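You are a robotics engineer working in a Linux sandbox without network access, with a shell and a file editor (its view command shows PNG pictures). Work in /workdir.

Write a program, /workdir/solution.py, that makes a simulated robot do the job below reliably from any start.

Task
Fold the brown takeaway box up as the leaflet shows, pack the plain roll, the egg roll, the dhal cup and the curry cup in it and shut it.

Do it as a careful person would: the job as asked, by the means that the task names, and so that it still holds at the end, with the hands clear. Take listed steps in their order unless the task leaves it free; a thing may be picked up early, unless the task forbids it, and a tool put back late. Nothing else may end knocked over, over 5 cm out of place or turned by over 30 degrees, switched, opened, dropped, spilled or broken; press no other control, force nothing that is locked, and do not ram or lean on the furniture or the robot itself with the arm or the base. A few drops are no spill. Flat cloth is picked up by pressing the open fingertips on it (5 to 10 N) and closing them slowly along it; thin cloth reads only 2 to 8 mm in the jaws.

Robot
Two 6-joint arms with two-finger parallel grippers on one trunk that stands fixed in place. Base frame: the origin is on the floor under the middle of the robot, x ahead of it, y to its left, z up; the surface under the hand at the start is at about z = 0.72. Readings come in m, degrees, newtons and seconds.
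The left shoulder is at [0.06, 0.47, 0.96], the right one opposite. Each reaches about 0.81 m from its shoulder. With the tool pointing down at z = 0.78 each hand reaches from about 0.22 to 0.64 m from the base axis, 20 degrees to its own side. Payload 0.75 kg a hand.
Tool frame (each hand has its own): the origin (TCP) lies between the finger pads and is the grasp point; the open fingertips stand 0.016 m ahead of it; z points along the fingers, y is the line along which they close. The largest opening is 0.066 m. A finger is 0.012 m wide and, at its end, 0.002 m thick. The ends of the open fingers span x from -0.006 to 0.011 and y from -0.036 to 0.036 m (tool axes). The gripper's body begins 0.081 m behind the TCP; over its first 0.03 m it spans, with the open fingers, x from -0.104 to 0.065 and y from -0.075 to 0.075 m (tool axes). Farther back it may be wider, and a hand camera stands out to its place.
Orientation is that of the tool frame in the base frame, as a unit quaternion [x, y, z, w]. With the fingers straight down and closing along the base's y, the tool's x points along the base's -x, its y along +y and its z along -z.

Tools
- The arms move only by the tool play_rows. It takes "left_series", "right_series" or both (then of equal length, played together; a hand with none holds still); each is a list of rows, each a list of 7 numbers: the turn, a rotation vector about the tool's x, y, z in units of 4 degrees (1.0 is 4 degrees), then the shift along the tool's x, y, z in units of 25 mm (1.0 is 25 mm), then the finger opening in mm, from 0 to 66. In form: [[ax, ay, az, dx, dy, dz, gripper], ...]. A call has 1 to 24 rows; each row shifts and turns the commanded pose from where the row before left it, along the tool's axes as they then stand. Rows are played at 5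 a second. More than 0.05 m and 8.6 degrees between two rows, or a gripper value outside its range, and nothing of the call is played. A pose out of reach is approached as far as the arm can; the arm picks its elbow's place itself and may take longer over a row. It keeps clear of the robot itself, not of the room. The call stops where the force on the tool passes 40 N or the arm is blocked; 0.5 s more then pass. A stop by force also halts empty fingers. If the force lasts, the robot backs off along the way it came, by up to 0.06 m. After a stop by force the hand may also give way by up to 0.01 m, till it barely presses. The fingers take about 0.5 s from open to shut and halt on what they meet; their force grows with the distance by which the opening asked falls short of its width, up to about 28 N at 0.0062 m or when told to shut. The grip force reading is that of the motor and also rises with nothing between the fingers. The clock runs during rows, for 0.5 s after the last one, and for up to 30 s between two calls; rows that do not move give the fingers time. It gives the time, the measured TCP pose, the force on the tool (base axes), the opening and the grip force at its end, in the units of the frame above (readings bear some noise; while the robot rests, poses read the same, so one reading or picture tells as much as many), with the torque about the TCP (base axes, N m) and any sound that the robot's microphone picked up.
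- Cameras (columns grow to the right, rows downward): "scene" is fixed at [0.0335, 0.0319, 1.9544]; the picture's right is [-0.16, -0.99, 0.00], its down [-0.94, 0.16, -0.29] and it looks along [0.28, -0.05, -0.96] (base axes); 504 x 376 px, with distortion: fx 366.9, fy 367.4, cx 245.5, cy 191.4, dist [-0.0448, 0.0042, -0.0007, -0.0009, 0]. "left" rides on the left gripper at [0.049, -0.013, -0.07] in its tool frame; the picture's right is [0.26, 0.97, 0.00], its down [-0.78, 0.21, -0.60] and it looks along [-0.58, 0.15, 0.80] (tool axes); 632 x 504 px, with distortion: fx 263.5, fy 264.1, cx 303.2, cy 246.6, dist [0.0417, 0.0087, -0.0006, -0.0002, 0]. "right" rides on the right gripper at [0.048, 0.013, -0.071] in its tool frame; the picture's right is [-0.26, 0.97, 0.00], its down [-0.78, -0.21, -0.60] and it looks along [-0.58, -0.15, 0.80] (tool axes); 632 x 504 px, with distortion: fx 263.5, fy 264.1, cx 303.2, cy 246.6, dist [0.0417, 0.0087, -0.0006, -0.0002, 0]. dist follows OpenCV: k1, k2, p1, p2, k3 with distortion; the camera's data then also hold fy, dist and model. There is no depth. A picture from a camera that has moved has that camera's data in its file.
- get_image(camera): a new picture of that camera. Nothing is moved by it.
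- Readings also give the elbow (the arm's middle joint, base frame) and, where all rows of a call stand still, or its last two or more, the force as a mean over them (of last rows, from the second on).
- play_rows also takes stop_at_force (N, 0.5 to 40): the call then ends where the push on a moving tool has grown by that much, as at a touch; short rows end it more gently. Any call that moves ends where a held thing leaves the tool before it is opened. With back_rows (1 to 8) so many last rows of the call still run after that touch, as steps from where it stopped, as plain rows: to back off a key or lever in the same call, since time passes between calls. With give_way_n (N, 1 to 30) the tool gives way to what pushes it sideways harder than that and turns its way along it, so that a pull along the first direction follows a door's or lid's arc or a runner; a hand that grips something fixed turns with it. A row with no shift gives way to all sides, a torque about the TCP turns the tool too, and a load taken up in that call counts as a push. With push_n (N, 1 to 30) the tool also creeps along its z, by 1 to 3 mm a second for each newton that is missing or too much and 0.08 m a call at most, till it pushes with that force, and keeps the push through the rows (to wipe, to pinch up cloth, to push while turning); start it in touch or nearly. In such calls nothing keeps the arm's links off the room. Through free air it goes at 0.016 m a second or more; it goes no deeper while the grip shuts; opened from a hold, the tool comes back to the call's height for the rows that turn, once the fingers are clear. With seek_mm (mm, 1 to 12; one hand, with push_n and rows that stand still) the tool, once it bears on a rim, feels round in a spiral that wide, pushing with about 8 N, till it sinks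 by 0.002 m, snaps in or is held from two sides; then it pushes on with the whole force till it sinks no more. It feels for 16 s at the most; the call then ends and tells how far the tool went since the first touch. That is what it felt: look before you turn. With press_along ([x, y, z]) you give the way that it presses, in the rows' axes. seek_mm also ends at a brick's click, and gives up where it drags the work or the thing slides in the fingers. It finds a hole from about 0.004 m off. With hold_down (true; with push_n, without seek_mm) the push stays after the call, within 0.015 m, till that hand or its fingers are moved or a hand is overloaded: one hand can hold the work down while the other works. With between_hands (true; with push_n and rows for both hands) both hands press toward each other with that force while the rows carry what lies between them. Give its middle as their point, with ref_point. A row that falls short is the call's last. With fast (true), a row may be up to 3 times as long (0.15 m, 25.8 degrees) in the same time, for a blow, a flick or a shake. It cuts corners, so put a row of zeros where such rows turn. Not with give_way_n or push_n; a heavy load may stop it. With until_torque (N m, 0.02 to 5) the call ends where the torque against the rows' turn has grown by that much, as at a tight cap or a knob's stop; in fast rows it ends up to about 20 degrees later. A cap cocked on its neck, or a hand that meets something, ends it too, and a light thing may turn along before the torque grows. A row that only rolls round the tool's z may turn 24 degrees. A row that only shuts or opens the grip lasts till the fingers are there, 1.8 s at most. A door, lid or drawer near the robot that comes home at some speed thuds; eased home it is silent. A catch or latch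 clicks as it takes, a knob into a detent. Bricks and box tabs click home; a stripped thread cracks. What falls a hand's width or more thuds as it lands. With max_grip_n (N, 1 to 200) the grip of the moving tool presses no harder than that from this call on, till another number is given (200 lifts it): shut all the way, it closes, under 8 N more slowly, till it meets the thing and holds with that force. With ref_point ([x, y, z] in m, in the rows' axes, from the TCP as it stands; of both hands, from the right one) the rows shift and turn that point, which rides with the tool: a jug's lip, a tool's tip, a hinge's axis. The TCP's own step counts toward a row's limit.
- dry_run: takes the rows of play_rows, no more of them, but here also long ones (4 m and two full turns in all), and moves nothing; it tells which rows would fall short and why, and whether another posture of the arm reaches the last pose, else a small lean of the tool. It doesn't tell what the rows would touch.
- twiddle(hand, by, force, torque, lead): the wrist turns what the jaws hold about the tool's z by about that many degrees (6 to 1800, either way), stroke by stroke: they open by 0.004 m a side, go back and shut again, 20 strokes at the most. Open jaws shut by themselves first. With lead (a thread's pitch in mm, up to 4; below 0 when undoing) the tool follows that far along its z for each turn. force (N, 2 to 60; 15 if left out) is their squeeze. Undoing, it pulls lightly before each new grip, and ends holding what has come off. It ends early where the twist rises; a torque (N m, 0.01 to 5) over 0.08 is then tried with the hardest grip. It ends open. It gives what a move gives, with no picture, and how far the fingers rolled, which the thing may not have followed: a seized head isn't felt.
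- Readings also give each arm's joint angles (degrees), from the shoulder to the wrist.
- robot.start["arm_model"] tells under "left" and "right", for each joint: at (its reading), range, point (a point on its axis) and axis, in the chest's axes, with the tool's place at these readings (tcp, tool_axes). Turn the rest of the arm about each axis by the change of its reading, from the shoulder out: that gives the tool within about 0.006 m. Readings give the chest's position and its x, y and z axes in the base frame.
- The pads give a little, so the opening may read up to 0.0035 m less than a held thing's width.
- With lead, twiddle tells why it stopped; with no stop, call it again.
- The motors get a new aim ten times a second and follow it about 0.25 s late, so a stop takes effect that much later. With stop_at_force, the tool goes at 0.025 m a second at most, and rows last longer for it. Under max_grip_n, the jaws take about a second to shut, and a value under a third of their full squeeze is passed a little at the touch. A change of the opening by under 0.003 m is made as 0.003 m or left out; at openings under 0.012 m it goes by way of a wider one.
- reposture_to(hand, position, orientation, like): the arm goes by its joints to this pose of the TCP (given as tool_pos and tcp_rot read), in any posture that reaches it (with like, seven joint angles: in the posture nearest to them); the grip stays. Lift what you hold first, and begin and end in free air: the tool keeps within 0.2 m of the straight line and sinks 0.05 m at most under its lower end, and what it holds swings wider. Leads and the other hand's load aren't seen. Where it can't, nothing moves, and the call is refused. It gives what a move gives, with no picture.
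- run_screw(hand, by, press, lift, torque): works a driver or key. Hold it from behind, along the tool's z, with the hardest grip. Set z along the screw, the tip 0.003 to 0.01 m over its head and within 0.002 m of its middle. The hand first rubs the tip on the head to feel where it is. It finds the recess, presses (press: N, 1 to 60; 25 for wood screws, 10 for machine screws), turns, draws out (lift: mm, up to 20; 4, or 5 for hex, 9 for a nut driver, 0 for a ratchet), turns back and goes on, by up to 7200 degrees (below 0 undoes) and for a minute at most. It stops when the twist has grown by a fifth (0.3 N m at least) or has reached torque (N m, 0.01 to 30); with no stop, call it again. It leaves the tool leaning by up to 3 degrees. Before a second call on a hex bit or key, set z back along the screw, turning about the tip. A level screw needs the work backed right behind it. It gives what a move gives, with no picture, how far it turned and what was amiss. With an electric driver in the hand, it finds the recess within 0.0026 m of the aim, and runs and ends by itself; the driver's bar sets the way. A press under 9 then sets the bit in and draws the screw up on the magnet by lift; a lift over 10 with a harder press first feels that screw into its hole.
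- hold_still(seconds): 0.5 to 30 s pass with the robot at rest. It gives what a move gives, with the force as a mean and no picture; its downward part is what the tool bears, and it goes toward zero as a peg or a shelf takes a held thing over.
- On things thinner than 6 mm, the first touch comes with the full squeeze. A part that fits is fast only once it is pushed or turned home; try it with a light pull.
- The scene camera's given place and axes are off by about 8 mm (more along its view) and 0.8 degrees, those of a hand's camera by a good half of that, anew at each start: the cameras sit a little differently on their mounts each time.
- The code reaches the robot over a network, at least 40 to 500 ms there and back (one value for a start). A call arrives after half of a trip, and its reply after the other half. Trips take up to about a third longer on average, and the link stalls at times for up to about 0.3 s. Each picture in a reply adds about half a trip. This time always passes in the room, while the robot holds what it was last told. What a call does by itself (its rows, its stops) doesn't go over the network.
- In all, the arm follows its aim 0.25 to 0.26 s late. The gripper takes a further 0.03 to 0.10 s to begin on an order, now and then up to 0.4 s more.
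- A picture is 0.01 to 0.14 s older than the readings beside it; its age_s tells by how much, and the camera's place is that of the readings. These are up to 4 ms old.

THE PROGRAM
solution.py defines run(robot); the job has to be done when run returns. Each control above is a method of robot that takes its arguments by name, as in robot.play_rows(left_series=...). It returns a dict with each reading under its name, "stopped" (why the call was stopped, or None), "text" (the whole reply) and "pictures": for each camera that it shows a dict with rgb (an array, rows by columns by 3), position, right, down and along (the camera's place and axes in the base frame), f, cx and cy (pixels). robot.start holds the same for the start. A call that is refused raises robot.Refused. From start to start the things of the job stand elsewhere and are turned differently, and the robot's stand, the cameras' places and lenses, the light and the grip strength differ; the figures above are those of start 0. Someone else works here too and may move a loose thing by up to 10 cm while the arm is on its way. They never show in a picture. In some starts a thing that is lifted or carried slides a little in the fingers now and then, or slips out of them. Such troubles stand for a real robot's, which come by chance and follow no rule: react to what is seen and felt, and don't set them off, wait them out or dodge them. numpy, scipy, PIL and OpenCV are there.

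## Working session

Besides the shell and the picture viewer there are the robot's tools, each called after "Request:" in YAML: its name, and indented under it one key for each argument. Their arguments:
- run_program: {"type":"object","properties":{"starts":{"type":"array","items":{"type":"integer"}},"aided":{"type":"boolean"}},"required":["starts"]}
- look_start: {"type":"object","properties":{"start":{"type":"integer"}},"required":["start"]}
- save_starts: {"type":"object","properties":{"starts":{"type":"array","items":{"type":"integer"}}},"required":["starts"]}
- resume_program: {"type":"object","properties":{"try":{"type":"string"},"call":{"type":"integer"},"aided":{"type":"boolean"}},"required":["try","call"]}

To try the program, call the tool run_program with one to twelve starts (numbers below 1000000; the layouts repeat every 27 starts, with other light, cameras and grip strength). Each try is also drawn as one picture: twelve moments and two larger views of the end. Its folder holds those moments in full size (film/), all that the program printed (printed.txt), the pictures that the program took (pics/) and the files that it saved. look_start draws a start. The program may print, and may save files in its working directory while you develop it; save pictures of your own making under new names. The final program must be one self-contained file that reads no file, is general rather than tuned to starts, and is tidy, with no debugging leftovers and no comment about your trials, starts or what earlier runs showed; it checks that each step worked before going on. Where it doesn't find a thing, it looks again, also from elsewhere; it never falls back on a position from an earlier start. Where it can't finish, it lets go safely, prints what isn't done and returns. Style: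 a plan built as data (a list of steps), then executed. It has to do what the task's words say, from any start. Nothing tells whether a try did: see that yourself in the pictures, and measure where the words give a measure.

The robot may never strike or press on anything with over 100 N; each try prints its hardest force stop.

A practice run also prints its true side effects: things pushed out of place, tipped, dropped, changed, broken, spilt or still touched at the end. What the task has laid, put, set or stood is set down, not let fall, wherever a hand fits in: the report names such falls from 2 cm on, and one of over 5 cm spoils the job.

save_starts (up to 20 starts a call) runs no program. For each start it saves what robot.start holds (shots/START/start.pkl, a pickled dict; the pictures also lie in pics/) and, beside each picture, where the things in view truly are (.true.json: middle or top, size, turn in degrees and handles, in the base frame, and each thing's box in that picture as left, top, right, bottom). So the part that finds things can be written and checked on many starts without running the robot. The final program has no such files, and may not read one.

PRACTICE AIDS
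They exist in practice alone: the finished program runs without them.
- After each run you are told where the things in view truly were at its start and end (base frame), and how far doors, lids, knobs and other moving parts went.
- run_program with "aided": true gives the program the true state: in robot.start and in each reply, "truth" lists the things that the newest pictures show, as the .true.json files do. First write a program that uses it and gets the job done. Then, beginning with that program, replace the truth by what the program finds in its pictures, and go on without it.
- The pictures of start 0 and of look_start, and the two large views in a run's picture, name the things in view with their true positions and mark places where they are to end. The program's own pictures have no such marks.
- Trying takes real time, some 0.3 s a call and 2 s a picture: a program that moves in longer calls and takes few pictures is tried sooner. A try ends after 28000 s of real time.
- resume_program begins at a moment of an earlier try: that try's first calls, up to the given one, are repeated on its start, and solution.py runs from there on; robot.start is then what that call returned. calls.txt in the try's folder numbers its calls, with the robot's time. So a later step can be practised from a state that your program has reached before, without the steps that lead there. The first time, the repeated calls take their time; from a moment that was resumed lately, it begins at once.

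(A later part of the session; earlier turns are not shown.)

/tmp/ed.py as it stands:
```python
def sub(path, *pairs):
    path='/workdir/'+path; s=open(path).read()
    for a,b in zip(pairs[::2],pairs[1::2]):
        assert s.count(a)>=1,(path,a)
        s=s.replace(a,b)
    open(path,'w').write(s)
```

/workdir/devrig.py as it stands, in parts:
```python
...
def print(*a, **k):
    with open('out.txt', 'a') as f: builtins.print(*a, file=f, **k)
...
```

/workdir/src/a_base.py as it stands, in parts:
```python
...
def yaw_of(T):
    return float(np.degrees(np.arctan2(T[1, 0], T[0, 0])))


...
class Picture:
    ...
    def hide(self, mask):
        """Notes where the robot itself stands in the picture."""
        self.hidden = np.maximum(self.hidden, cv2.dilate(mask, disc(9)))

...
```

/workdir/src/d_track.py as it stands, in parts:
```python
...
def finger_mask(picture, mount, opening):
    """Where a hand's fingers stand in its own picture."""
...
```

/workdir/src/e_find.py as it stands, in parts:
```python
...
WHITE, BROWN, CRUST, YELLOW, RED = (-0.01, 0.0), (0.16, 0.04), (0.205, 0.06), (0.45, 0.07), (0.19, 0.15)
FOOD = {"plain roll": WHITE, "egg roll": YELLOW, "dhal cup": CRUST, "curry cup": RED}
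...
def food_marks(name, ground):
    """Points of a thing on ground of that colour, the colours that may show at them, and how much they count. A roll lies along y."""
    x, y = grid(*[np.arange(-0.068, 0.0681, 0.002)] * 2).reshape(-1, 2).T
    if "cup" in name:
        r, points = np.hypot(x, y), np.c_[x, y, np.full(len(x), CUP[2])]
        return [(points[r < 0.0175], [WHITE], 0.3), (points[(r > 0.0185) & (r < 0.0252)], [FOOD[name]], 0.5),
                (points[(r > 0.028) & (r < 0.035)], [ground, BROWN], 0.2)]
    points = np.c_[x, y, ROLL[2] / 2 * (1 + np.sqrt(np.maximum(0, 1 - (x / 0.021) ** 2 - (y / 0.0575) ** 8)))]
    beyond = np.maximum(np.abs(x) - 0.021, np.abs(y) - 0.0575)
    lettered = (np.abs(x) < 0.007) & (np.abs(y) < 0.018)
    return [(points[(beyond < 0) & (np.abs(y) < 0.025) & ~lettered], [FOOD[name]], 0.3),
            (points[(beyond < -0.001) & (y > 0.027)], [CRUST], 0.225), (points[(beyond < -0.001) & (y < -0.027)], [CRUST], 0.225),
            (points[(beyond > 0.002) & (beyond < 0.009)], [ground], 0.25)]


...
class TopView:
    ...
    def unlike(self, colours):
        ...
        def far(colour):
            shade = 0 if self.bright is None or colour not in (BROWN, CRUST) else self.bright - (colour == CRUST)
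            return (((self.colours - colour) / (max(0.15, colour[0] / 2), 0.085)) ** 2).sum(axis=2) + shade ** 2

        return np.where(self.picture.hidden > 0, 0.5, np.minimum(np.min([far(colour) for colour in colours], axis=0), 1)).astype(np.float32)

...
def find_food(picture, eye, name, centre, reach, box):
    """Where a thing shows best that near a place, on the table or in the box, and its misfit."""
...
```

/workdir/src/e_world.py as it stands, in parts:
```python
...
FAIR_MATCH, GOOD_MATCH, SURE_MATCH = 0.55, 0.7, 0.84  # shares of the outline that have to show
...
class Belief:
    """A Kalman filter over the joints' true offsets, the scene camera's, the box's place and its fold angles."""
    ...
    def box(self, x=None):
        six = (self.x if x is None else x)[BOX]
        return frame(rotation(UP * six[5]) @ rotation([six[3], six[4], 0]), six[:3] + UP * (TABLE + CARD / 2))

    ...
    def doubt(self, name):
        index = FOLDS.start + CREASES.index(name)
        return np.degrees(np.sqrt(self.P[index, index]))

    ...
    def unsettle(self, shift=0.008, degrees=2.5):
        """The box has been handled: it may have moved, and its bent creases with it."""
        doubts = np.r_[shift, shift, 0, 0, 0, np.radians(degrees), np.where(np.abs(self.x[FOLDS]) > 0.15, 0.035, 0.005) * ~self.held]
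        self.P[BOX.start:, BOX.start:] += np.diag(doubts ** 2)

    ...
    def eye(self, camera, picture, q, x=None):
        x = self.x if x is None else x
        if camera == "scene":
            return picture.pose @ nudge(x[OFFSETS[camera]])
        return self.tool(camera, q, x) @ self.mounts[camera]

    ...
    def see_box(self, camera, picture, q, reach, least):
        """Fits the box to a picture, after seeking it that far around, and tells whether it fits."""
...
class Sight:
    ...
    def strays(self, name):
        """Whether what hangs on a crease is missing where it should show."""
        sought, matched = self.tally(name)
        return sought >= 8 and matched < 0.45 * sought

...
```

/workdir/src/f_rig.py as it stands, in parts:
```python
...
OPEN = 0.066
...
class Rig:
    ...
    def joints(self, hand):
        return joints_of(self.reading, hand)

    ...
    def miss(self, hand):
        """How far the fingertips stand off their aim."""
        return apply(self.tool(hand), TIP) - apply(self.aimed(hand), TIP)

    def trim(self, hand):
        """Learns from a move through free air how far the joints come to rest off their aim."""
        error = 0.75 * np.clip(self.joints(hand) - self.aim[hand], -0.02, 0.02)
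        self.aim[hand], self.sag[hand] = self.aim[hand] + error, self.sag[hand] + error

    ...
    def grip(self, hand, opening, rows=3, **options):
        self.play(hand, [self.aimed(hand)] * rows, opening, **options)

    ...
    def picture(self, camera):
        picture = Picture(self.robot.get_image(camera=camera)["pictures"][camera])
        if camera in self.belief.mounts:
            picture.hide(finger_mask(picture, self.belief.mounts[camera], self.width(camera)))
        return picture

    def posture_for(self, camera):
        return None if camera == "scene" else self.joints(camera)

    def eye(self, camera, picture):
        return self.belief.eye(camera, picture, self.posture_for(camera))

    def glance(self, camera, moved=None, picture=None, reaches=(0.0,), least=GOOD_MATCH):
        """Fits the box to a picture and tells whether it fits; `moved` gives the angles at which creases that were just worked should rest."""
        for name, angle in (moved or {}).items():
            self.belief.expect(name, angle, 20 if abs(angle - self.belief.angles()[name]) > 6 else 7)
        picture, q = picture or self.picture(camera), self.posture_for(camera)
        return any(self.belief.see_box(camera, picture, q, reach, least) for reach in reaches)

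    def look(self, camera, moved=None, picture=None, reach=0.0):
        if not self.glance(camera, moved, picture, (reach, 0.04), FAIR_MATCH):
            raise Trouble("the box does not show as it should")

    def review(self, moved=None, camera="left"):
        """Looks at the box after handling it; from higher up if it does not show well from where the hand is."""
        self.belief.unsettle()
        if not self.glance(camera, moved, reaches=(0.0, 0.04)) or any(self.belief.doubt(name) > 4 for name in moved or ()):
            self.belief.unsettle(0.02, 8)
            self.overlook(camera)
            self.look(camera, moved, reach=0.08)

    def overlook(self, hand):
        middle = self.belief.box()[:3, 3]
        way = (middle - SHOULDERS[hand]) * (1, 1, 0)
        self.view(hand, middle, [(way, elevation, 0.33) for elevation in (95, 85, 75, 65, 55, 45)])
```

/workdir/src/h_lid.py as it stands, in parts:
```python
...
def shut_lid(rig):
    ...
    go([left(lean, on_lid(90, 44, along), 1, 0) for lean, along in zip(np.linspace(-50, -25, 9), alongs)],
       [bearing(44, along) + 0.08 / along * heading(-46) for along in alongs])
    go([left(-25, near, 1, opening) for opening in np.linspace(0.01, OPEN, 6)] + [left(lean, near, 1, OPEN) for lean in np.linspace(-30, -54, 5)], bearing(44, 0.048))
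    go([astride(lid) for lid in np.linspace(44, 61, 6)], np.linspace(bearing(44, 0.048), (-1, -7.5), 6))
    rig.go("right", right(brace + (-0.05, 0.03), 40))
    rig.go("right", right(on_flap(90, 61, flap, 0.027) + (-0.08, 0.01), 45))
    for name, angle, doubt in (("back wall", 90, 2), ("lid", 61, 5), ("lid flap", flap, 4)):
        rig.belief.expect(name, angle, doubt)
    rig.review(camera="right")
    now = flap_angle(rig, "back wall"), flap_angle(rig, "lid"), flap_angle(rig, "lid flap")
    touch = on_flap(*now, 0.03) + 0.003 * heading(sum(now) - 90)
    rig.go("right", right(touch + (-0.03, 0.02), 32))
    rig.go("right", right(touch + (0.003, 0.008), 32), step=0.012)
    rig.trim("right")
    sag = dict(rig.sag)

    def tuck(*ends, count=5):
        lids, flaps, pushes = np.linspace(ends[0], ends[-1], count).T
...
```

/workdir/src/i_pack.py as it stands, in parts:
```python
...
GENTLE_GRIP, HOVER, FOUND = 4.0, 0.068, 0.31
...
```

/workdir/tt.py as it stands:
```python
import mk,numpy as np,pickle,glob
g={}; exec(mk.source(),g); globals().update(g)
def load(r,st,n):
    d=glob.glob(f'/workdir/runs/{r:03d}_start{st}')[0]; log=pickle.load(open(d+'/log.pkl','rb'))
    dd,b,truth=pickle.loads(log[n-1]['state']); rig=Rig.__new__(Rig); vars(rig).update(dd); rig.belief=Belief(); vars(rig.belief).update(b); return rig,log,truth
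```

```bash
cd /workdir && cat > a_.py <<'E'
from ed import sub
sub('src/e_world.py','return sought >= 8 and matched < 0.45 * sought','return sought >= (8 if "ear" in name else 20) and matched < 0.45 * sought')
sub('src/f_rig.py',
'''        error = 0.75 * np.clip(self.joints(hand) - self.aim[hand], -0.02, 0.02)
''','''        error = self.joints(hand) - self.aim[hand]
        error = error * 0.75 / max(1, np.abs(error).max() / 0.06, np.linalg.norm(self.miss(hand)) / 0.014)
''',
'''        picture = Picture(self.robot.get_image(camera=camera)["pictures"][camera])
''','''        picture = Picture(self.robot.get_image(camera=camera)["pictures"][camera])
        picture.joints = None if camera == "scene" else self.joints(camera)
''',
'''    def posture_for(self, camera):
        return None if camera == "scene" else self.joints(camera)

''','',
'picture, self.posture_for(camera))','picture, picture.joints)',
'''        picture, q = picture or self.picture(camera), self.posture_for(camera)
        return any(self.belief.see_box(camera, picture, q, reach, least) for reach in reaches)''','''        picture = picture or self.picture(camera)
        return any(self.belief.see_box(camera, picture, picture.joints, reach, least) for reach in reaches)''',
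'''        self.belief.unsettle()
        if not self.glance(camera, moved, reaches=(0.0, 0.04)) or any(self.belief.doubt(name) > 4 for name in moved or ()):
            self.belief.unsettle(0.02, 8)
            self.overlook(camera)
            self.look(camera, moved, reach=0.08)
''','''        if self.opening[camera] < 0.055:
            self.grip(camera, OPEN)
        self.belief.unsettle()
        near = self.picture(camera)
        if not self.glance(camera, moved, near, least=SURE_MATCH) or any(self.belief.doubt(name) > 4 for name in moved or ()):
            self.belief.unsettle(0.02, 8)
            self.overlook(camera)
            self.look(camera, moved, reach=0.08)
            self.glance(camera, picture=near)
''')
sub('src/h_lid.py','''    rig.review(camera="right")
''','''    rig.belief.unsettle(0.005, 1.5)
    rig.look("right")
''')
sub('src/e_find.py',
'''            shade = 0 if self.bright is None or colour not in (BROWN, CRUST) else self.bright - (colour == CRUST)
            return (((self.colours - colour) / (max(0.15, colour[0] / 2), 0.085)) ** 2).sum(axis=2) + shade ** 2
''','''            shade = 0 if self.bright is None or colour not in (BROWN, CRUST) else self.bright - (colour == CRUST)
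            strength = np.clip(self.colours @ np.float32(colour) / np.dot(colour, colour), 1, 1.6)[..., None]
            return (((self.colours - strength * colour) / (max(0.14, colour[0] / 2.5), 0.08)) ** 2).sum(axis=2) + shade ** 2
''',
'[ground, BROWN], 0.2)]','[ground, BROWN] + [CRUST] * (ground == BROWN), 0.2)]')
E
python3 a_.py; sed -n 1,32p src/h_lid.py; cat > fb2.py <<'E'
"""fb2.py part parts runs : refits logged food pictures; prints misses and false finds"""
import sys,re,os
os.environ['OMP_NUM_THREADS']='1'
from tt import *
cv2.setNumThreads(1)
part,parts=map(int,sys.argv[1:3]); true=[]; false=[]
for d in [d for r in sys.argv[3:] for d in sorted(glob.glob(f'runs/{int(r):03d}_*'))][part::parts]:
    log=pickle.load(open(d+'/log.pkl','rb')); txt=open(d+'/out.txt').read(); out=''
    for n in sorted({int(m) for m in re.findall(r'#(\d+) FOOD',txt)}):
        e=log[n-1]; dd,b,tr=pickle.loads(e['state']); w=Belief(); vars(w).update(b); c=e['cam']; p=Picture(e['pic'])
        if c=='scene': continue
        p.hide(finger_mask(p,w.mounts[c],dd['reading'][c+'_width'])); wide='seek' in e['tag']
        for name in FOOD if wide else re.findall(rf'#{n} FOOD (\w+ \w+)',txt)[:1]:
            t=tr[name]; T,m=find_food(p,w.eye(c,p,e['q']),name,(0.45,0.1) if wide else np.add(t['centre'][:2],.01),0.32 if wide else 0.11,w.box())
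            err=np.linalg.norm(T[:2,3]-t['centre'][:2]); ok=err<.016 and ('cup' in name or abs((yaw_of(T)-t['yaw']+90)%180-90)<12); tag=f"{n}{c[0]}{name[0]}{'*'*(t['centre'][2]>.7355)}"
            (true if ok else false).append(m)
            if not ok and (m<FOUND+.05 or not wide): out+=f' {tag}!{m:.2f}'
            if ok and m>FOUND-.04 and not wide: out+=f' {tag}?{m:.2f}'
    print(d[5:],out,flush=True)
print('true',np.percentile(true,(10,50,75,90,95)).round(2),'false',np.sort(false)[:8].round(2))
E
timeout 570 bash -c 'python3 fb2.py 0 2 76 77 > /tmp/b0.txt 2>&1 & python3 fb2.py 1 2 76 77 > /tmp/b1.txt 2>&1; wait'; cat /tmp/b0.txt /tmp/b1.txt
```

```text
def tilt_back(rig, degrees=84.0):
    """Takes the box by its front wall and tips it backward, so that the table bends the back wall's crease."""
    def grasp(side, height=0.0):
        return rig.belief.box() @ tip_at(tool_axes(-UP, side * Y_AXIS), (0, -0.0782, 0.014 + height))

    def tipped(side, a):
        box, start = rig.belief.box(), grasp(side)
        lead = about(apply(start, TIP), -box[:3, 0], min(a, 4))
        return about(apply(box, (0, HALF_DEPTH, -CARD / 2)), -box[:3, 0], a) @ lead @ start

    side = rig.choose(HAND, (1, -1), lambda side: [grasp(side, 0.07)] + [tipped(side, a) for a in np.arange(0, degrees + 1, 7)])
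    rig.travel(HAND, grasp(side, 0.07), 0.035, 0.09)
    rig.look(HAND)
    rig.play(HAND, line(rig.aimed(HAND), grasp(side, 0.05), 0.01) + [grasp(side, height) for height in (0.035, 0.02, 0.01)], 0.035)
    rig.trim(HAND)
    rig.play(HAND, [grasp(side)] * 5, [0.035] + [0] * 4, max_grip_n=200)
    rig.play(HAND, [tipped(side, a) for a in np.arange(0, degrees + 1, 4)], 0)
    rig.wait(8)
    back = np.arange(degrees, -1, -4)
    rig.play(HAND, [tipped(side, a) for a in back] + [grasp(side)] * 3, [0] * len(back) + [0.03] * 3)
    rig.play(HAND, [grasp(side, height) for height in (0.01, 0.025, 0.045, 0.065, 0.085)], 0.03)
    rig.view(HAND, rig.belief.box()[:3, 3], [(turn(UP, slant) @ X_AXIS, 90, 0.3) for slant in (0, -20, 20)])
    rig.review({"back wall": 35, "lid": 7})
    if flap_angle(rig, "back wall") < 20:
        raise Trouble("the back wall does not stay up")


LID = 0.1528


076_start0 
076_start13 
076_start2 
076_start25 
077_start0  503lp!0.41
077_start13 
077_start18 
077_start22 
true [0.05 0.14 0.17 0.27 0.29] false [0.36 0.36 0.37 0.37 0.4  0.41 0.41 0.42]
076_start10 
076_start17 
076_start21 
076_start5  478lp*?0.31
077_start10  26rp!0.18 34rp!0.24 36rp!0.18 39lp!0.31 495rp!0.30 500lp!0.27 521rp?0.37 584le*!0.46
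077_start17 
077_start2 
077_start7  52le!0.24 503le!0.24 506rp!0.37 561le*?0.31
true [0.06 0.13 0.18 0.26 0.32] false [0.18 0.18 0.24 0.24 0.24 0.27 0.3  0.31]
```

```bash
cd /workdir && ls && wc src/* && cat src/g_folds.py
```

```text
a_.py
an1.pkl
an1.py
an2.py
an3.py
an4.py
an5.py
an6.py
b2.sh
bench.py
bench2.py
bot0.py
bot1.py
dbg.py
dev.py
devrig.py
ed.py
evs.py
f2.sh
fake.py
fb.py
fb2.py
fitfinger.py
flap0.py
last.sh
lib0.py
mk.py
montage.py
mounts.pkl
ms.py
old
ov.py
pics
pics.py
r_state.py
res.py
runs
shots
sm.py
solution.py
src
start0
t1.py
t10.py
t11.py
t12.py
t13.py
t14.py
t15.py
t16.py
t17.py
t18.py
t19.py
t2.py
t20.py
t3.py
t4.py
t5.py
t6.py
t7.py
t8.py
t9.py
tb.py
trk0.py
tt.py
v
  137   600  4816 src/a_base.py
   66   444  3069 src/b_kin.py
   55   378  2727 src/c_blank.py
  148  1086  8262 src/d_track.py
  131  1024  8239 src/e_find.py
  206  1340 11271 src/e_world.py
  264  1471 12953 src/f_rig.py
  446  3044 22804 src/g_folds.py
  146  1042  7966 src/h_lid.py
  261  1716 12663 src/i_pack.py
  110   542  4520 src/j_plan.py
 1970 12687 99290 total


# ---------------------------------------------------------------- folding with one hand

# One finger holds the blank down beside a crease while the other draws the flap toward it.
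HAND = "left"
SPLAY = 0.087  # the fingers' inner faces part by this much for each length toward the palm
KEPT, LOST = 0.62, 9.0  # a crease that was held at an angle comes to rest at KEPT * (angle - LOST)
PRESS = 26.0
WALL_TOP = 0.0067
LOCKED = {"front wall": 90, "wall top": 80, "inner wall": 100, "right side": 89, "left side": 89,
          "right front ear": 92, "left front ear": 92}
FLAPS = {"right side": (WALL, 0.0), "left side": (WALL, 0.0), "right lid wing": (0.045, 0.015),
         "left lid wing": (0.045, -0.015), "lid flap": (0.0444, 0.0)}  # width, and where along the crease to work


def hinge(rig, name):
    """A crease's frame: x out over the flat flap, y along the crease, z up from the panel that bears it."""
    point, axis = crease(name)
    bearer = panel_frames(rig.belief.angles())[PANELS[name][0]]
    return rig.belief.box() @ bearer @ frame(np.c_[np.cross(UP, axis), -axis, UP], point)


def finger(side, opening):
    """A fingertip in the tool's frame."""
    return TIP + Y_AXIS * side * opening / 2


def touch_down(rig, pose, opening, point):
    """Sets a point of the left tool down on the card; `pose` gives the tool's frame for a height.

    Returns by how many newtons it presses harder than it is asked to."""
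    down = [pose(height) for height in (0.018, 0.012, 0.009, 0.005, 0.002, 0.0005, 0, 0, 0)]
    rig.play(HAND, line(rig.aimed(HAND), down[0], 0.014) + down[1:3], opening)
    rig.trim(HAND)
    rig.play(HAND, down[3:], opening, np.outer([0, 0, 0, 6, 15, 15], -UP), point)
    lever = np.linalg.norm((rig.tool(HAND)[:3, 3] - SHOULDERS[HAND])[:2])
    return rig.force(HAND)[2] - 17 + np.interp(lever, [0.26, 0.38], [4, 0])  # friction reads more near the shoulder


class Straddle:
    """The hand astride a flap's crease. Places are those of the inner fingertip, leans are inward."""

    def __init__(self, rig, name, shift=0.0, pitches=(0, 10, -10, 20, -20), steepest=60):
        self.rig, self.name, self.shift, self.stops = rig, name, FLAPS[name][1] + shift, 0
        self.locate()

        def poses(option):
            self.pitch, self.side = option
            return [self.pose(0, 0, 0.08, OPEN)] + [self.pose(lean, 0, 0, OPEN) for lean in range(0, steepest + 1, 5)]

        self.pitch, self.side = rig.choose(HAND, product(pitches, (1, -1)), poses)

    def locate(self):
        self.G = hinge(self.rig, self.name) @ frame(p=Y_AXIS * self.shift)

    def tip(self, opening):
        """The lowest point of the inner fingertip."""
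        return finger(-self.side, opening) - X_AXIS * 0.005 * np.sign(self.pitch) * self.side

    def pose(self, lean, x, height, opening):
        axes = turn(-Y_AXIS, lean) @ turn(X_AXIS, self.pitch) @ tool_axes(-UP, self.side * X_AXIS)
        return self.G @ tip_at(axes, (x, 0, CARD / 2 + height), self.tip(opening))

    def land(self, lean, x, opening):
        rig = self.rig
        self.surplus = touch_down(rig, lambda height: self.pose(lean, x, height, opening), opening, self.tip(0.052)) + 3 * self.stops
        self.touch = rig.joints(HAND), self.tip(rig.width(HAND))

    def work(self, stations, asked=None, press=PRESS, pull=0.0, **options):
        """Goes through (lean, place, opening) with the inner fingertip pressed down and pulled inward."""
        poses = [self.pose(lean, x, 0, opening) for lean, x, opening in stations]
        openings = [opening for _, _, opening in stations]
        self.rig.play(HAND, poses, openings if asked is None else asked, np.multiply.outer(np.subtract(press, self.surplus), -UP) - pull * self.G[:3, 0],
                      self.tip(min(openings[-1], 0.052)), **options)

    def leave(self, lean, x, opening, height=0.06):
        T = self.pose(lean, x, 0.002, opening)
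        self.rig.play(HAND, [T] + line(T, self.pose(0, x, height, opening), 0.014), opening)
        self.rig.belief.feel(HAND, *self.touch, TABLE + CARD)

    def escape(self):
        """After a stop: rights the hand where it stands, opens it and lifts it off."""
        rig, self.stops = self.rig, self.stops + 1
        opening = rig.width(HAND)
        x, _, height = apply(inverse(self.G) @ rig.tool(HAND), self.tip(opening))
        rig.go(HAND, self.pose(10, x, height, opening), min(opening + 0.006, OPEN))
        rig.play(HAND, [self.pose(10, x, height, g) for g in np.linspace(opening, OPEN, 4)], np.linspace(opening, OPEN, 4))
        rig.go(HAND, self.pose(0, x, 0.07, OPEN), step=0.014)


def stroke(hand, lean):
    """Lifts a flat flap by its edge, held between the crease and the outer finger. Returns where it should rest."""
    rig, name = hand.rig, hand.name
    span = underside(name, flap_angle(rig, name))[-1, 0]
    opening = min(OPEN, span + 0.014)
    inside = (opening - span) / 2
    hand.land(-2, -inside, opening)
    hand.work([(-2.5, -inside, span + inside)] * 7, [opening] + [span - 0.01] * 6, pull=3, max_grip_n=9)
    held = rig.width(HAND)
    x = min(span - held, -0.004)
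    extra = np.clip(24 - 3 * hand.stops - rig.force(HAND)[2], 0, 10) * (flap_angle(rig, name) < 13)  # a fresh crease is stiffest
    hand.work([(-2, x, held)] * 2, span - 0.013, 28 + extra, pull=5)
    leans = np.linspace(0, lean, int(lean / 4.5) + 2)
    leans = np.r_[leans, [lean] * 4]
    hand.work([(t, x, held) for t in leans], span - 0.013, np.interp(leans, [18, 40], [28 + extra, 22]), 7 + extra / 4, max_grip_n=13 + extra / 4)
    back = max(0.0, 0.6 * lean - 10)
    leans = np.linspace(lean, back, int((lean - back) / 7) + 2)[1:]
    hand.work([(t, x, held) for t in leans] + [(back, x, OPEN)] * 2, [span - 0.013] * len(leans) + [OPEN] * 2, 22, max_grip_n=8)
    hand.leave(back, x - 0.002, OPEN)
    return max(flap_angle(rig, name) + lean / 4, lean / 2)


def flap_angle(rig, name):
    return rig.belief.angles()[name]


def section(widths, angles, offset=0.0):
    """Points (out, up) along panels that hang one on another, that far under their middle; up counts from the blank's top."""
    points, start = [], np.array([0.0, -CARD / 2])
    for width, a in zip(widths, np.radians(np.cumsum(angles))):
        way = np.array([np.cos(a), np.sin(a)])
        points += [start + way * s + offset * np.array([way[1], -way[0]]) for s in np.linspace(0, width, 30)]
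        start = start + way * width
    return np.array(points)


def underside(name, angle):
    return section([FLAPS[name][0]], [angle], CARD / 2)


def jaw_opening(points, lean, inside):
    """The opening at which the outer finger meets these points, the inner one standing that far inside the crease."""
    t, points = np.radians(lean), points + (inside, 0)
    across, up = points @ (np.cos(t), np.sin(t)), points @ (-np.sin(t), np.cos(t))
    return float(np.max((across - SPLAY * up)[up >= min(0, up.max())]))


def draw(hand, angle, dwell):
    """Draws a raised flap over toward the inner finger and holds it there a while. Returns where it should rest."""
    rig, name = hand.rig, hand.name
    width = FLAPS[name][0]
    start = flap_angle(rig, name)
    free = OPEN - 0.004 - underside(name, start)[-1, 0]
    inside, lean = (min(free, 0.85 * width), 42) if angle > 130 else (0.005, angle - 88)
    opening = min(OPEN, jaw_opening(underside(name, start), 0, inside) + 0.009)
    hand.land(0, -inside, opening)
    angles = np.linspace(start, angle, 14)
    leans = np.interp(angles, [max(start, 60), 125 if angle > 130 else angle], [0, lean])
    stations = [(t, -inside, max(jaw_opening(underside(name, a), t, inside), CARD)) for a, t in zip(angles, leans)]
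    stations += stations[-1:] * 2
    press = 23 if angle > 130 else np.interp(np.r_[angles, angle, angle], [50, 100], [23, 14])
    hand.work(stations, [max(g - 0.002, 0) for _, _, g in stations], press, max_grip_n=22)
    rig.wait(dwell)
    back = [(t, -inside, jaw_opening(underside(name, a), t, inside) + 0.004)
            for a, t in zip(np.linspace(angle, KEPT * (angle - LOST) - 8, 8), np.linspace(lean, 0, 8))]
    back = [(t, x, min(max(g, 0.008), OPEN)) for t, x, g in back]
    hand.work(back, press=np.linspace(18, 8, 8))
    hand.leave(*back[-1], 0.095)
    return KEPT * (angle - LOST)


def fold_flap(rig, name, goal):
    """Works a side, a lid wing or the lid flap until it rests at the goal's angle."""
    hand, primed, held = None, False, 0.0
    for _ in range(12):
        if flap_angle(rig, name) > goal - 4:
            return
        place = hinge(rig, name)[:3, 3]
        if place[0] < rig.edge + 0.012 or np.linalg.norm((place - SHOULDERS[HAND])[:2]) < 0.255:  # over the table's edge, or cramped
            bring_box(rig, 0.44, 0.22, slack=0)
            hand = None
        if hand is None:
            hand = Straddle(rig, name)
            rig.travel(HAND, hand.pose(0, -0.008, 0.075, OPEN), OPEN, 0.11)
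            rig.look(HAND)
        angle = flap_angle(rig, name)
        hand.locate()
        try:
            if angle < 13 and not primed:
                rest, primed = stroke(hand, 17), True
            elif angle < 36:
                rest, primed = stroke(hand, 55 if angle < 15 else 45), False
            elif angle < 55:
                rest = draw(hand, min(118, goal / KEPT + LOST + 2), 4)
            else:
                held = min(held + (goal - 2 - angle) / KEPT, 165) if held else goal / KEPT + LOST - 3
                rest = draw(hand, held, 6)
        except Stopped:
            hand.escape()
            rest = angle + 20
        ears = [ear for ear in CREASES if PANELS[ear][0] == name and held > 141]  # these bend back where they meet the blank
        rig.review({name: rest, **{ear: flap_angle(rig, ear) for ear in ears}})
    raise Trouble(f"the {name} does not stay up")


# An ear stands upright beside its side: x along the ear as it lies in line, y inward, z up.
def corner(rig, name):
    x = HALF_WIDTH * (1 if name.startswith("right") else -1)
    y = 0.0782 * (1 if "back" in name else -1)
    return rig.belief.box(), np.array([x, y, CARD / 2]), np.sign(y) * Y_AXIS, -np.sign(x) * X_AXIS


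def ear_stations(rig, name, angle, side, lean):
    """Poses and openings that draw an ear round to the angle."""
    box, origin, along, inward = corner(rig, name)
    start = rig.belief.angles()[name]

    def ear(a):
        a = np.radians(a)
        return along * np.cos(a) + inward * np.sin(a), along * np.sin(a) - inward * np.cos(a)

    way, outer = ear(angle)
    far = np.interp(angle, [90, 130, 150], [np.interp(flap_angle(rig, PANELS[name][0]), [70, 80], [0.03, 0.04]), 0.042, 0.049])
    pin = origin + far * way - 0.002 * outer
    poses, openings = [], []
    for share in np.r_[-1, np.linspace(0, 1, 12)]:  # the first one is for coming down, well clear of the ear
        way, outer = ear(start + max(share, 0) * (angle - start))
        reach = origin + np.interp(share, [-1, 0, 1], [0.012 if start < 25 else 0.022, min(0.028, 0.7 * far), far]) * way + 0.002 * outer - pin
        across = unit(reach)
        slant = np.arccos(np.clip(across @ outer, -1, 1))
        openings.append(np.linalg.norm(reach) + max(0.005 * np.tan(slant), 0.019 * np.tan(slant) - 0.004) - 0.001)
        axes = turn(np.cross(across, UP), np.interp(share, [0, 0.7], [max(lean, 5), lean])) @ tool_axes(-UP, side * across)
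        poses.append(lambda opening, height=0.0, axes=axes: box @ tip_at(axes, pin + UP * height, finger(-side, opening)))
    return poses, np.minimum(np.r_[OPEN, openings[1:]], OPEN)


def draw_ear(rig, name, angle, dwell):
    def merit(style):
        poses, openings = ear_stations(rig, name, angle, *style)
        q, room = rig.posture(HAND, [poses[0](OPEN, 0.08)] + [pose(g) for pose, g in zip(poses, openings)])
        last, (box, origin, _, _) = poses[-1](0), corner(rig, name)
        slim = last[:3, 0] @ (last[:3, 3] - apply(box, origin)) < 0
        return -100 if q is None else 3 * min(room, 12) + min(room, 25) + 30 * slim - 2 * abs(style[1] - 2.5)

    side, lean = max([(side, lean) for side in (1, -1) for lean in (2.5, 6, 10)], key=merit)
    rig.travel(HAND, ear_stations(rig, name, angle, side, lean)[0][0](OPEN, 0.075), OPEN, 0.085)
    rig.look(HAND)
    poses, openings = ear_stations(rig, name, angle, side, lean)
    rig.go(HAND, poses[0](OPEN, 0.06))
    rig.trim(HAND)
    surplus = touch_down(rig, lambda height: poses[0](OPEN, height), OPEN, finger(-side, 0.052))
    path = [poses[0](max(openings[1], 0.055))] + [pose(g) for pose, g in zip(poses[1:], openings[1:])]
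    rig.play(HAND, path + path[-1:], np.r_[max(openings[1], 0.055), openings[1:-1], 0, 0], (surplus - 19) * UP, finger(-side, 0.025), max_grip_n=12)
    rig.wait(dwell)
    back = [(poses[k], min(openings[k] + 0.008, OPEN)) for k in range(11, 5, -1)]
    rig.play(HAND, [pose(g) for pose, g in back], [g for _, g in back], np.outer(np.linspace(14, 4, 6) - surplus, -UP))
    pose, g = back[-1]
    rig.play(HAND, [pose(g, height) for height in (0.003, 0.012, 0.03, 0.055, 0.08)], g)
    wall = PANELS[name][0]
    rig.review({wall: flap_angle(rig, wall), name: KEPT * (angle - LOST) - 8})


def fold_ear(rig, name):
    """Works an ear until it rests across the floor."""
    held = 149
    for _ in range(7):
        angle = flap_angle(rig, name)
        if angle - rig.belief.doubt(name) > (80 if "front" in name else 77):
            return
        if angle < 58:
            draw_ear(rig, name, min(132, angle + 88), 6 if angle > 20 else 2)
        else:
            held = min(held + 4, 160)
            draw_ear(rig, name, held, 8)
    raise Trouble(f"the {name} does not stay in")


def tilt_box(rig, degrees=76.0):
    """Takes the box by a back ear and tips it forward, so that the table bends the front wall's crease."""
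    name = "left back ear"

    def grasp(height, lean=None):
        ear = rig.belief.box() @ panel_frames(rig.belief.angles())[name]
        along = turn(ear[:3, 2], pitch if lean is None else lean) @ ear[:3, 0]
        axes = tool_axes(along, ear[:3, 2])
        axes = axes if axes[:, 0] @ ear[:3, 1] < 0 else axes @ turn(UP, 180)
        return frame(p=-along * height) @ tip_at(axes, apply(ear, (-0.1015, 0.0782 + 0.044, 0)))

    def tipped(a, lean=None):
        box = rig.belief.box()
        return about(apply(box, (0, -HALF_DEPTH, -CARD / 2)), box[:3, 0], a) @ grasp(0.0, lean)

    set_upright(rig, "left side")
    pitch = rig.choose(HAND, (15, 20, 10, 25, 5, 30, 0), lambda lean: [grasp(0.075, lean)] + [tipped(a, lean) for a in np.linspace(0, degrees, 8)])
    rig.travel(HAND, grasp(0.075), 0.03, 0.085)
    rig.look(HAND, {name: flap_angle(rig, name)})
    rig.play(HAND, line(rig.aimed(HAND), grasp(0.055), 0.01) + [grasp(height) for height in (0.04, 0.025, 0.015)], 0.03)
    rig.trim(HAND)
    rig.play(HAND, [grasp(0.005)] + [grasp(0.0)] * 5, [0.03] * 2 + [0] * 4, max_grip_n=200)
    rig.play(HAND, [tipped(a) for a in np.arange(0, degrees + 1, 4)], 0)
    rig.wait(10)
    back = np.arange(degrees, -1, -4)
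    rig.play(HAND, [tipped(a) for a in back] + [grasp(0.0)] * 3, [0] * len(back) + [0.03] * 3)
    rig.play(HAND, [grasp(height) for height in (0.01, 0.025, 0.045, 0.065, 0.085)], 0.03)
    rig.review({"left side": 84, "front wall": 38})
    if flap_angle(rig, "front wall") < 28:
        raise Trouble("the front wall does not stay up")


FRONT = ("front wall", "wall top", "inner wall")


def front_angles(rig):
    return np.array([flap_angle(rig, name) for name in FRONT])


def on_front(angles, along, outward=CARD / 2):
    """The point (out, up) that far along the inner wall from its crease and that far outward of the card's middle."""
    turns = np.radians(np.cumsum(angles))
    lengths = np.array([WALL, WALL_TOP, along])
    return np.array([lengths @ np.cos(turns) + outward * np.sin(turns[-1]), lengths @ np.sin(turns) - outward * np.cos(turns[-1])])


def pinch_upright(hand):
    hand.locate()
    hand.land(2, -0.005, 0.04)
    hand.work([(5, -0.003, opening) for opening in (0.03, 0.02, 0.012, 0.006, 0.004, 0.004)], [0.03, 0.02, 0.012, 0, 0, 0], 20, max_grip_n=20)


def release_upright(hand):
    hand.work([(2, -0.003, opening) for opening in (0.01, 0.02, 0.024)], press=[14, 8, 4])
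    hand.leave(2, -0.003, 0.024, 0.085)


def set_upright(rig, name):
    """Pinches a side upright: where a side leans out, its ears stand too high for the wall top to pass over."""
    if flap_angle(rig, name) > 80:
        return
    hand = Straddle(rig, name, steepest=10)
    rig.travel(HAND, hand.pose(0, -0.012, 0.075, 0.045), 0.045, 0.11)
    rig.look(HAND)
    pinch_upright(hand)
    release_upright(hand)
    rig.review({name: 84})


def sweep_front(rig):
    """The left hand holds a side upright as a stop for the front wall; the right sweeps the front panels up and over the ears."""
    def lever(angles):
        """Close to the inner wall's crease, so that it is the wall top's crease that gives."""
        return np.interp(angles[1], [55, 70], [0.015, 0.02])

    def sweeper(angles, outward=0.005, axes=None):
        out, up = on_front(angles, lever(angles), outward)
        return tip_at(chosen if axes is None else axes, apply(hinge(rig, "front wall"), (out, -0.068, up)))

    def sweep(path, moment):
        a = np.radians(np.sum(path, axis=1) - 14)
        force = moment / (lever(path[-1]) + 0.01) * np.c_[-np.sin(a), np.cos(a)] @ hinge(rig, "front wall")[:3, [0, 2]].T
        rig.play("right", [sweeper(angles) for angles in path], 0, force)

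    start = front_angles(rig)
    upright, over = start * (0, 1, 1) + (90, 4, 3), (90, 76 - max(start[2], 8), max(start[2], 0) + 8)
    ways = [turn(UP, slant) @ rig.belief.box()[:3, 1] for slant in (0, -15, 15, -30, 30)]
    chosen = rig.choose("right", [pointing(way, elevation) for elevation in (45, 50, 40, 55, 35) for way in ways],
                        lambda axes: [sweeper(start, 0.028, axes) @ frame(p=-UP * 0.06)] + [sweeper(angles, 0.005, axes) for angles in (start, upright, over)])
    stop = Straddle(rig, "left side", -0.015, (20, 26, 14), 10)
    rig.travel(HAND, stop.pose(0, -0.012, 0.075, 0.045), 0.045, 0.13)
    rig.look(HAND)
    above = sweeper(start, 0.028)[:3, 3] + UP * 0.1 - rig.belief.box()[:3, 1] * 0.06
    rig.travel("right", tip_at(pointing(unit(chosen[:, 2] * (1, 1, 0)), 70), above), OPEN, 0.15)
    rig.glance("right")
    rig.go("right", raised(sweeper(start, 0.028), 0.04) @ frame(p=-UP * 0.06), 0)
    rig.trim("right")
    rig.glance("right")
    pinch_upright(stop)
    rig.go("right", sweeper(start, 0.028) @ frame(p=-UP * 0.05))
    rig.go("right", sweeper(start, 0.028), step=0.012)
    rig.trim("right")
    rig.go("right", sweeper(start, 0.012), step=0.008)
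    sweep(np.linspace(start, upright, 12), 0.1 if start[1] < 20 else 0.17)
    for part in np.split(np.linspace(upright, over, 50), 10):
        sweep(part, np.interp(part[-1, 1] - upright[1], [0, 12], [0.17, 0.31]))
    sweep([over] * 3, 0.26)
    release_upright(stop)
    for name, angle in zip(FRONT, np.add(over, (0, 4, 4))):
        rig.belief.expect(name, angle, 6)


def squeeze_front(rig):
    """The left hand takes the inner wall over from the right, bends it down and squeezes it till its tabs are in their slots."""
    def pose(lean, point, which, opening):
        """The inner (1), the outer (-1) or both (0) fingertips at a point."""
        axes = turn(-Y_AXIS, lean) @ tool_axes(-UP, -X_AXIS)
        return hinge(rig, "front wall") @ tip_at(axes, (point[0], 0.03, point[1]), finger(which, opening))

    def course(stations, asked=None, down=0.0):
        return rig.course(HAND, [pose(*station) for station in stations], [station[3] for station in stations] if asked is None else asked,
                          np.multiply.outer(np.broadcast_to(down, len(stations)), -UP))

    def work(stations, asked=None, down=0.0, **options):
        rig.drive({HAND: course(stations, asked, down)}, **options)

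    def spot(slope, along):
        return on_front((90, 80 + min(slope, 12), max(slope - 2, 10)), along)

    def astride(*stations):
        """The outer fingertip on the front wall; openings and heights are in mm."""
        return [(lean, (0.001, height / 1000), -1, opening / 1000) for opening, height, lean in stations]

    level, clicks = spot(0, 0.026), rig.clicks
    rig.go(HAND, pose(42, level + (-0.02, 0.04), 1, 0.03), 0.03)
    rig.belief.unsettle(0.003, 1)
    rig.glance(HAND)
    work([(42, level + (0, height), 1, 0.03) for height in (0.025, 0.014)])
    rig.trim(HAND)
    work([(42, level + (0, height), 1, 0.03) for height in (0.008, 0.004, 0.001, 0)])
    rig.drive({HAND: course([(42, level, 1, 0.03)] * 6, down=[2, 4, 6, 8, 9, 9]),
               "right": rig.course("right", [raised(rig.aimed("right"), height) for height in (0, 0.001, 0.002, 0.005, 0.012, 0.025)],
                                   force=np.outer([7, 5, 3, 1, 0, 0], -UP))})
    rig.go("right", raised(rig.aimed("right"), 0.06) @ frame(p=-UP * 0.15))
    work([(lean, level, 1, 0.05) for lean in np.linspace(42, -14, 14)], down=9)
    lower = [(-14, spot(slope, along), 1, 0.048) for slope, along in np.linspace((2, 0.026), (22, 0.036), 14)]
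    work(lower, down=9, max_grip_n=200)
    if not rig.insist(HAND, lambda: work(lower[-1:] * 3, down=9), UP, 0.004):
        raise Trouble("the inner wall does not go down")
    work(astride(*np.linspace((45, 28, -13), (37.5, 21, -5), 8)), down=7)
    work(astride(*np.linspace((36.5, 20, -3), (31, 16, 6), 8)), down=np.linspace(6, 4, 8))
    work(astride((29, 14, 6), (29, 12, 6), (29, 10, 6)), down=2)
    work(astride((25, 10, 6), (21, 10, 5), (18, 10, 4), (14, 10, 2), (11, 10, 0), (9, 10, -1)), [0.024, 0.018, 0.012, 0, 0, 0])
    for _ in range(3):
        work(astride((9, 9, 2), (9, 7, 5), (9, 4, 5), (9, 3, 5)), 0, [4, 12, 20, 20])
        if rig.clicks > clicks:
            break
        work(astride((9, 6, 2), (12, 10, 0), (12, 14, 0), (9, 14, -2)), [0, 0.014, 0.014, 0])
    if rig.clicks > clicks:
        work(astride((9, 6, 2), (9, 8, 0), (9, 8, 0)), [0, 0.03, 0.03])
        work([(0, (-0.0033, height), 0, 0.04) for height in (0.02, 0.04, 0.06, 0.08, 0.1)])
    else:
        work([(0, (-0.004, height), 0, opening) for height, opening in
              ((0.008, 0.02), (0.008, 0.035), (0.01, 0.05), (0.012, OPEN), (0.02, OPEN), (0.035, OPEN), (0.055, OPEN), (0.08, OPEN), (0.11, OPEN))])
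        raise Trouble("the tabs did not click")


def roll_over(rig):
    """Folds the wall top and the inner wall over the front ears."""
    if flap_angle(rig, "wall top") > 10:
        rig.overlook(HAND)
        rig.review({"front wall": 55, "wall top": 54, "inner wall": 45})
    set_upright(rig, "right side")
    sweep_front(rig)
    squeeze_front(rig)
    rig.belief.lock(LOCKED)
    rig.review()
    rig.park("right")
```

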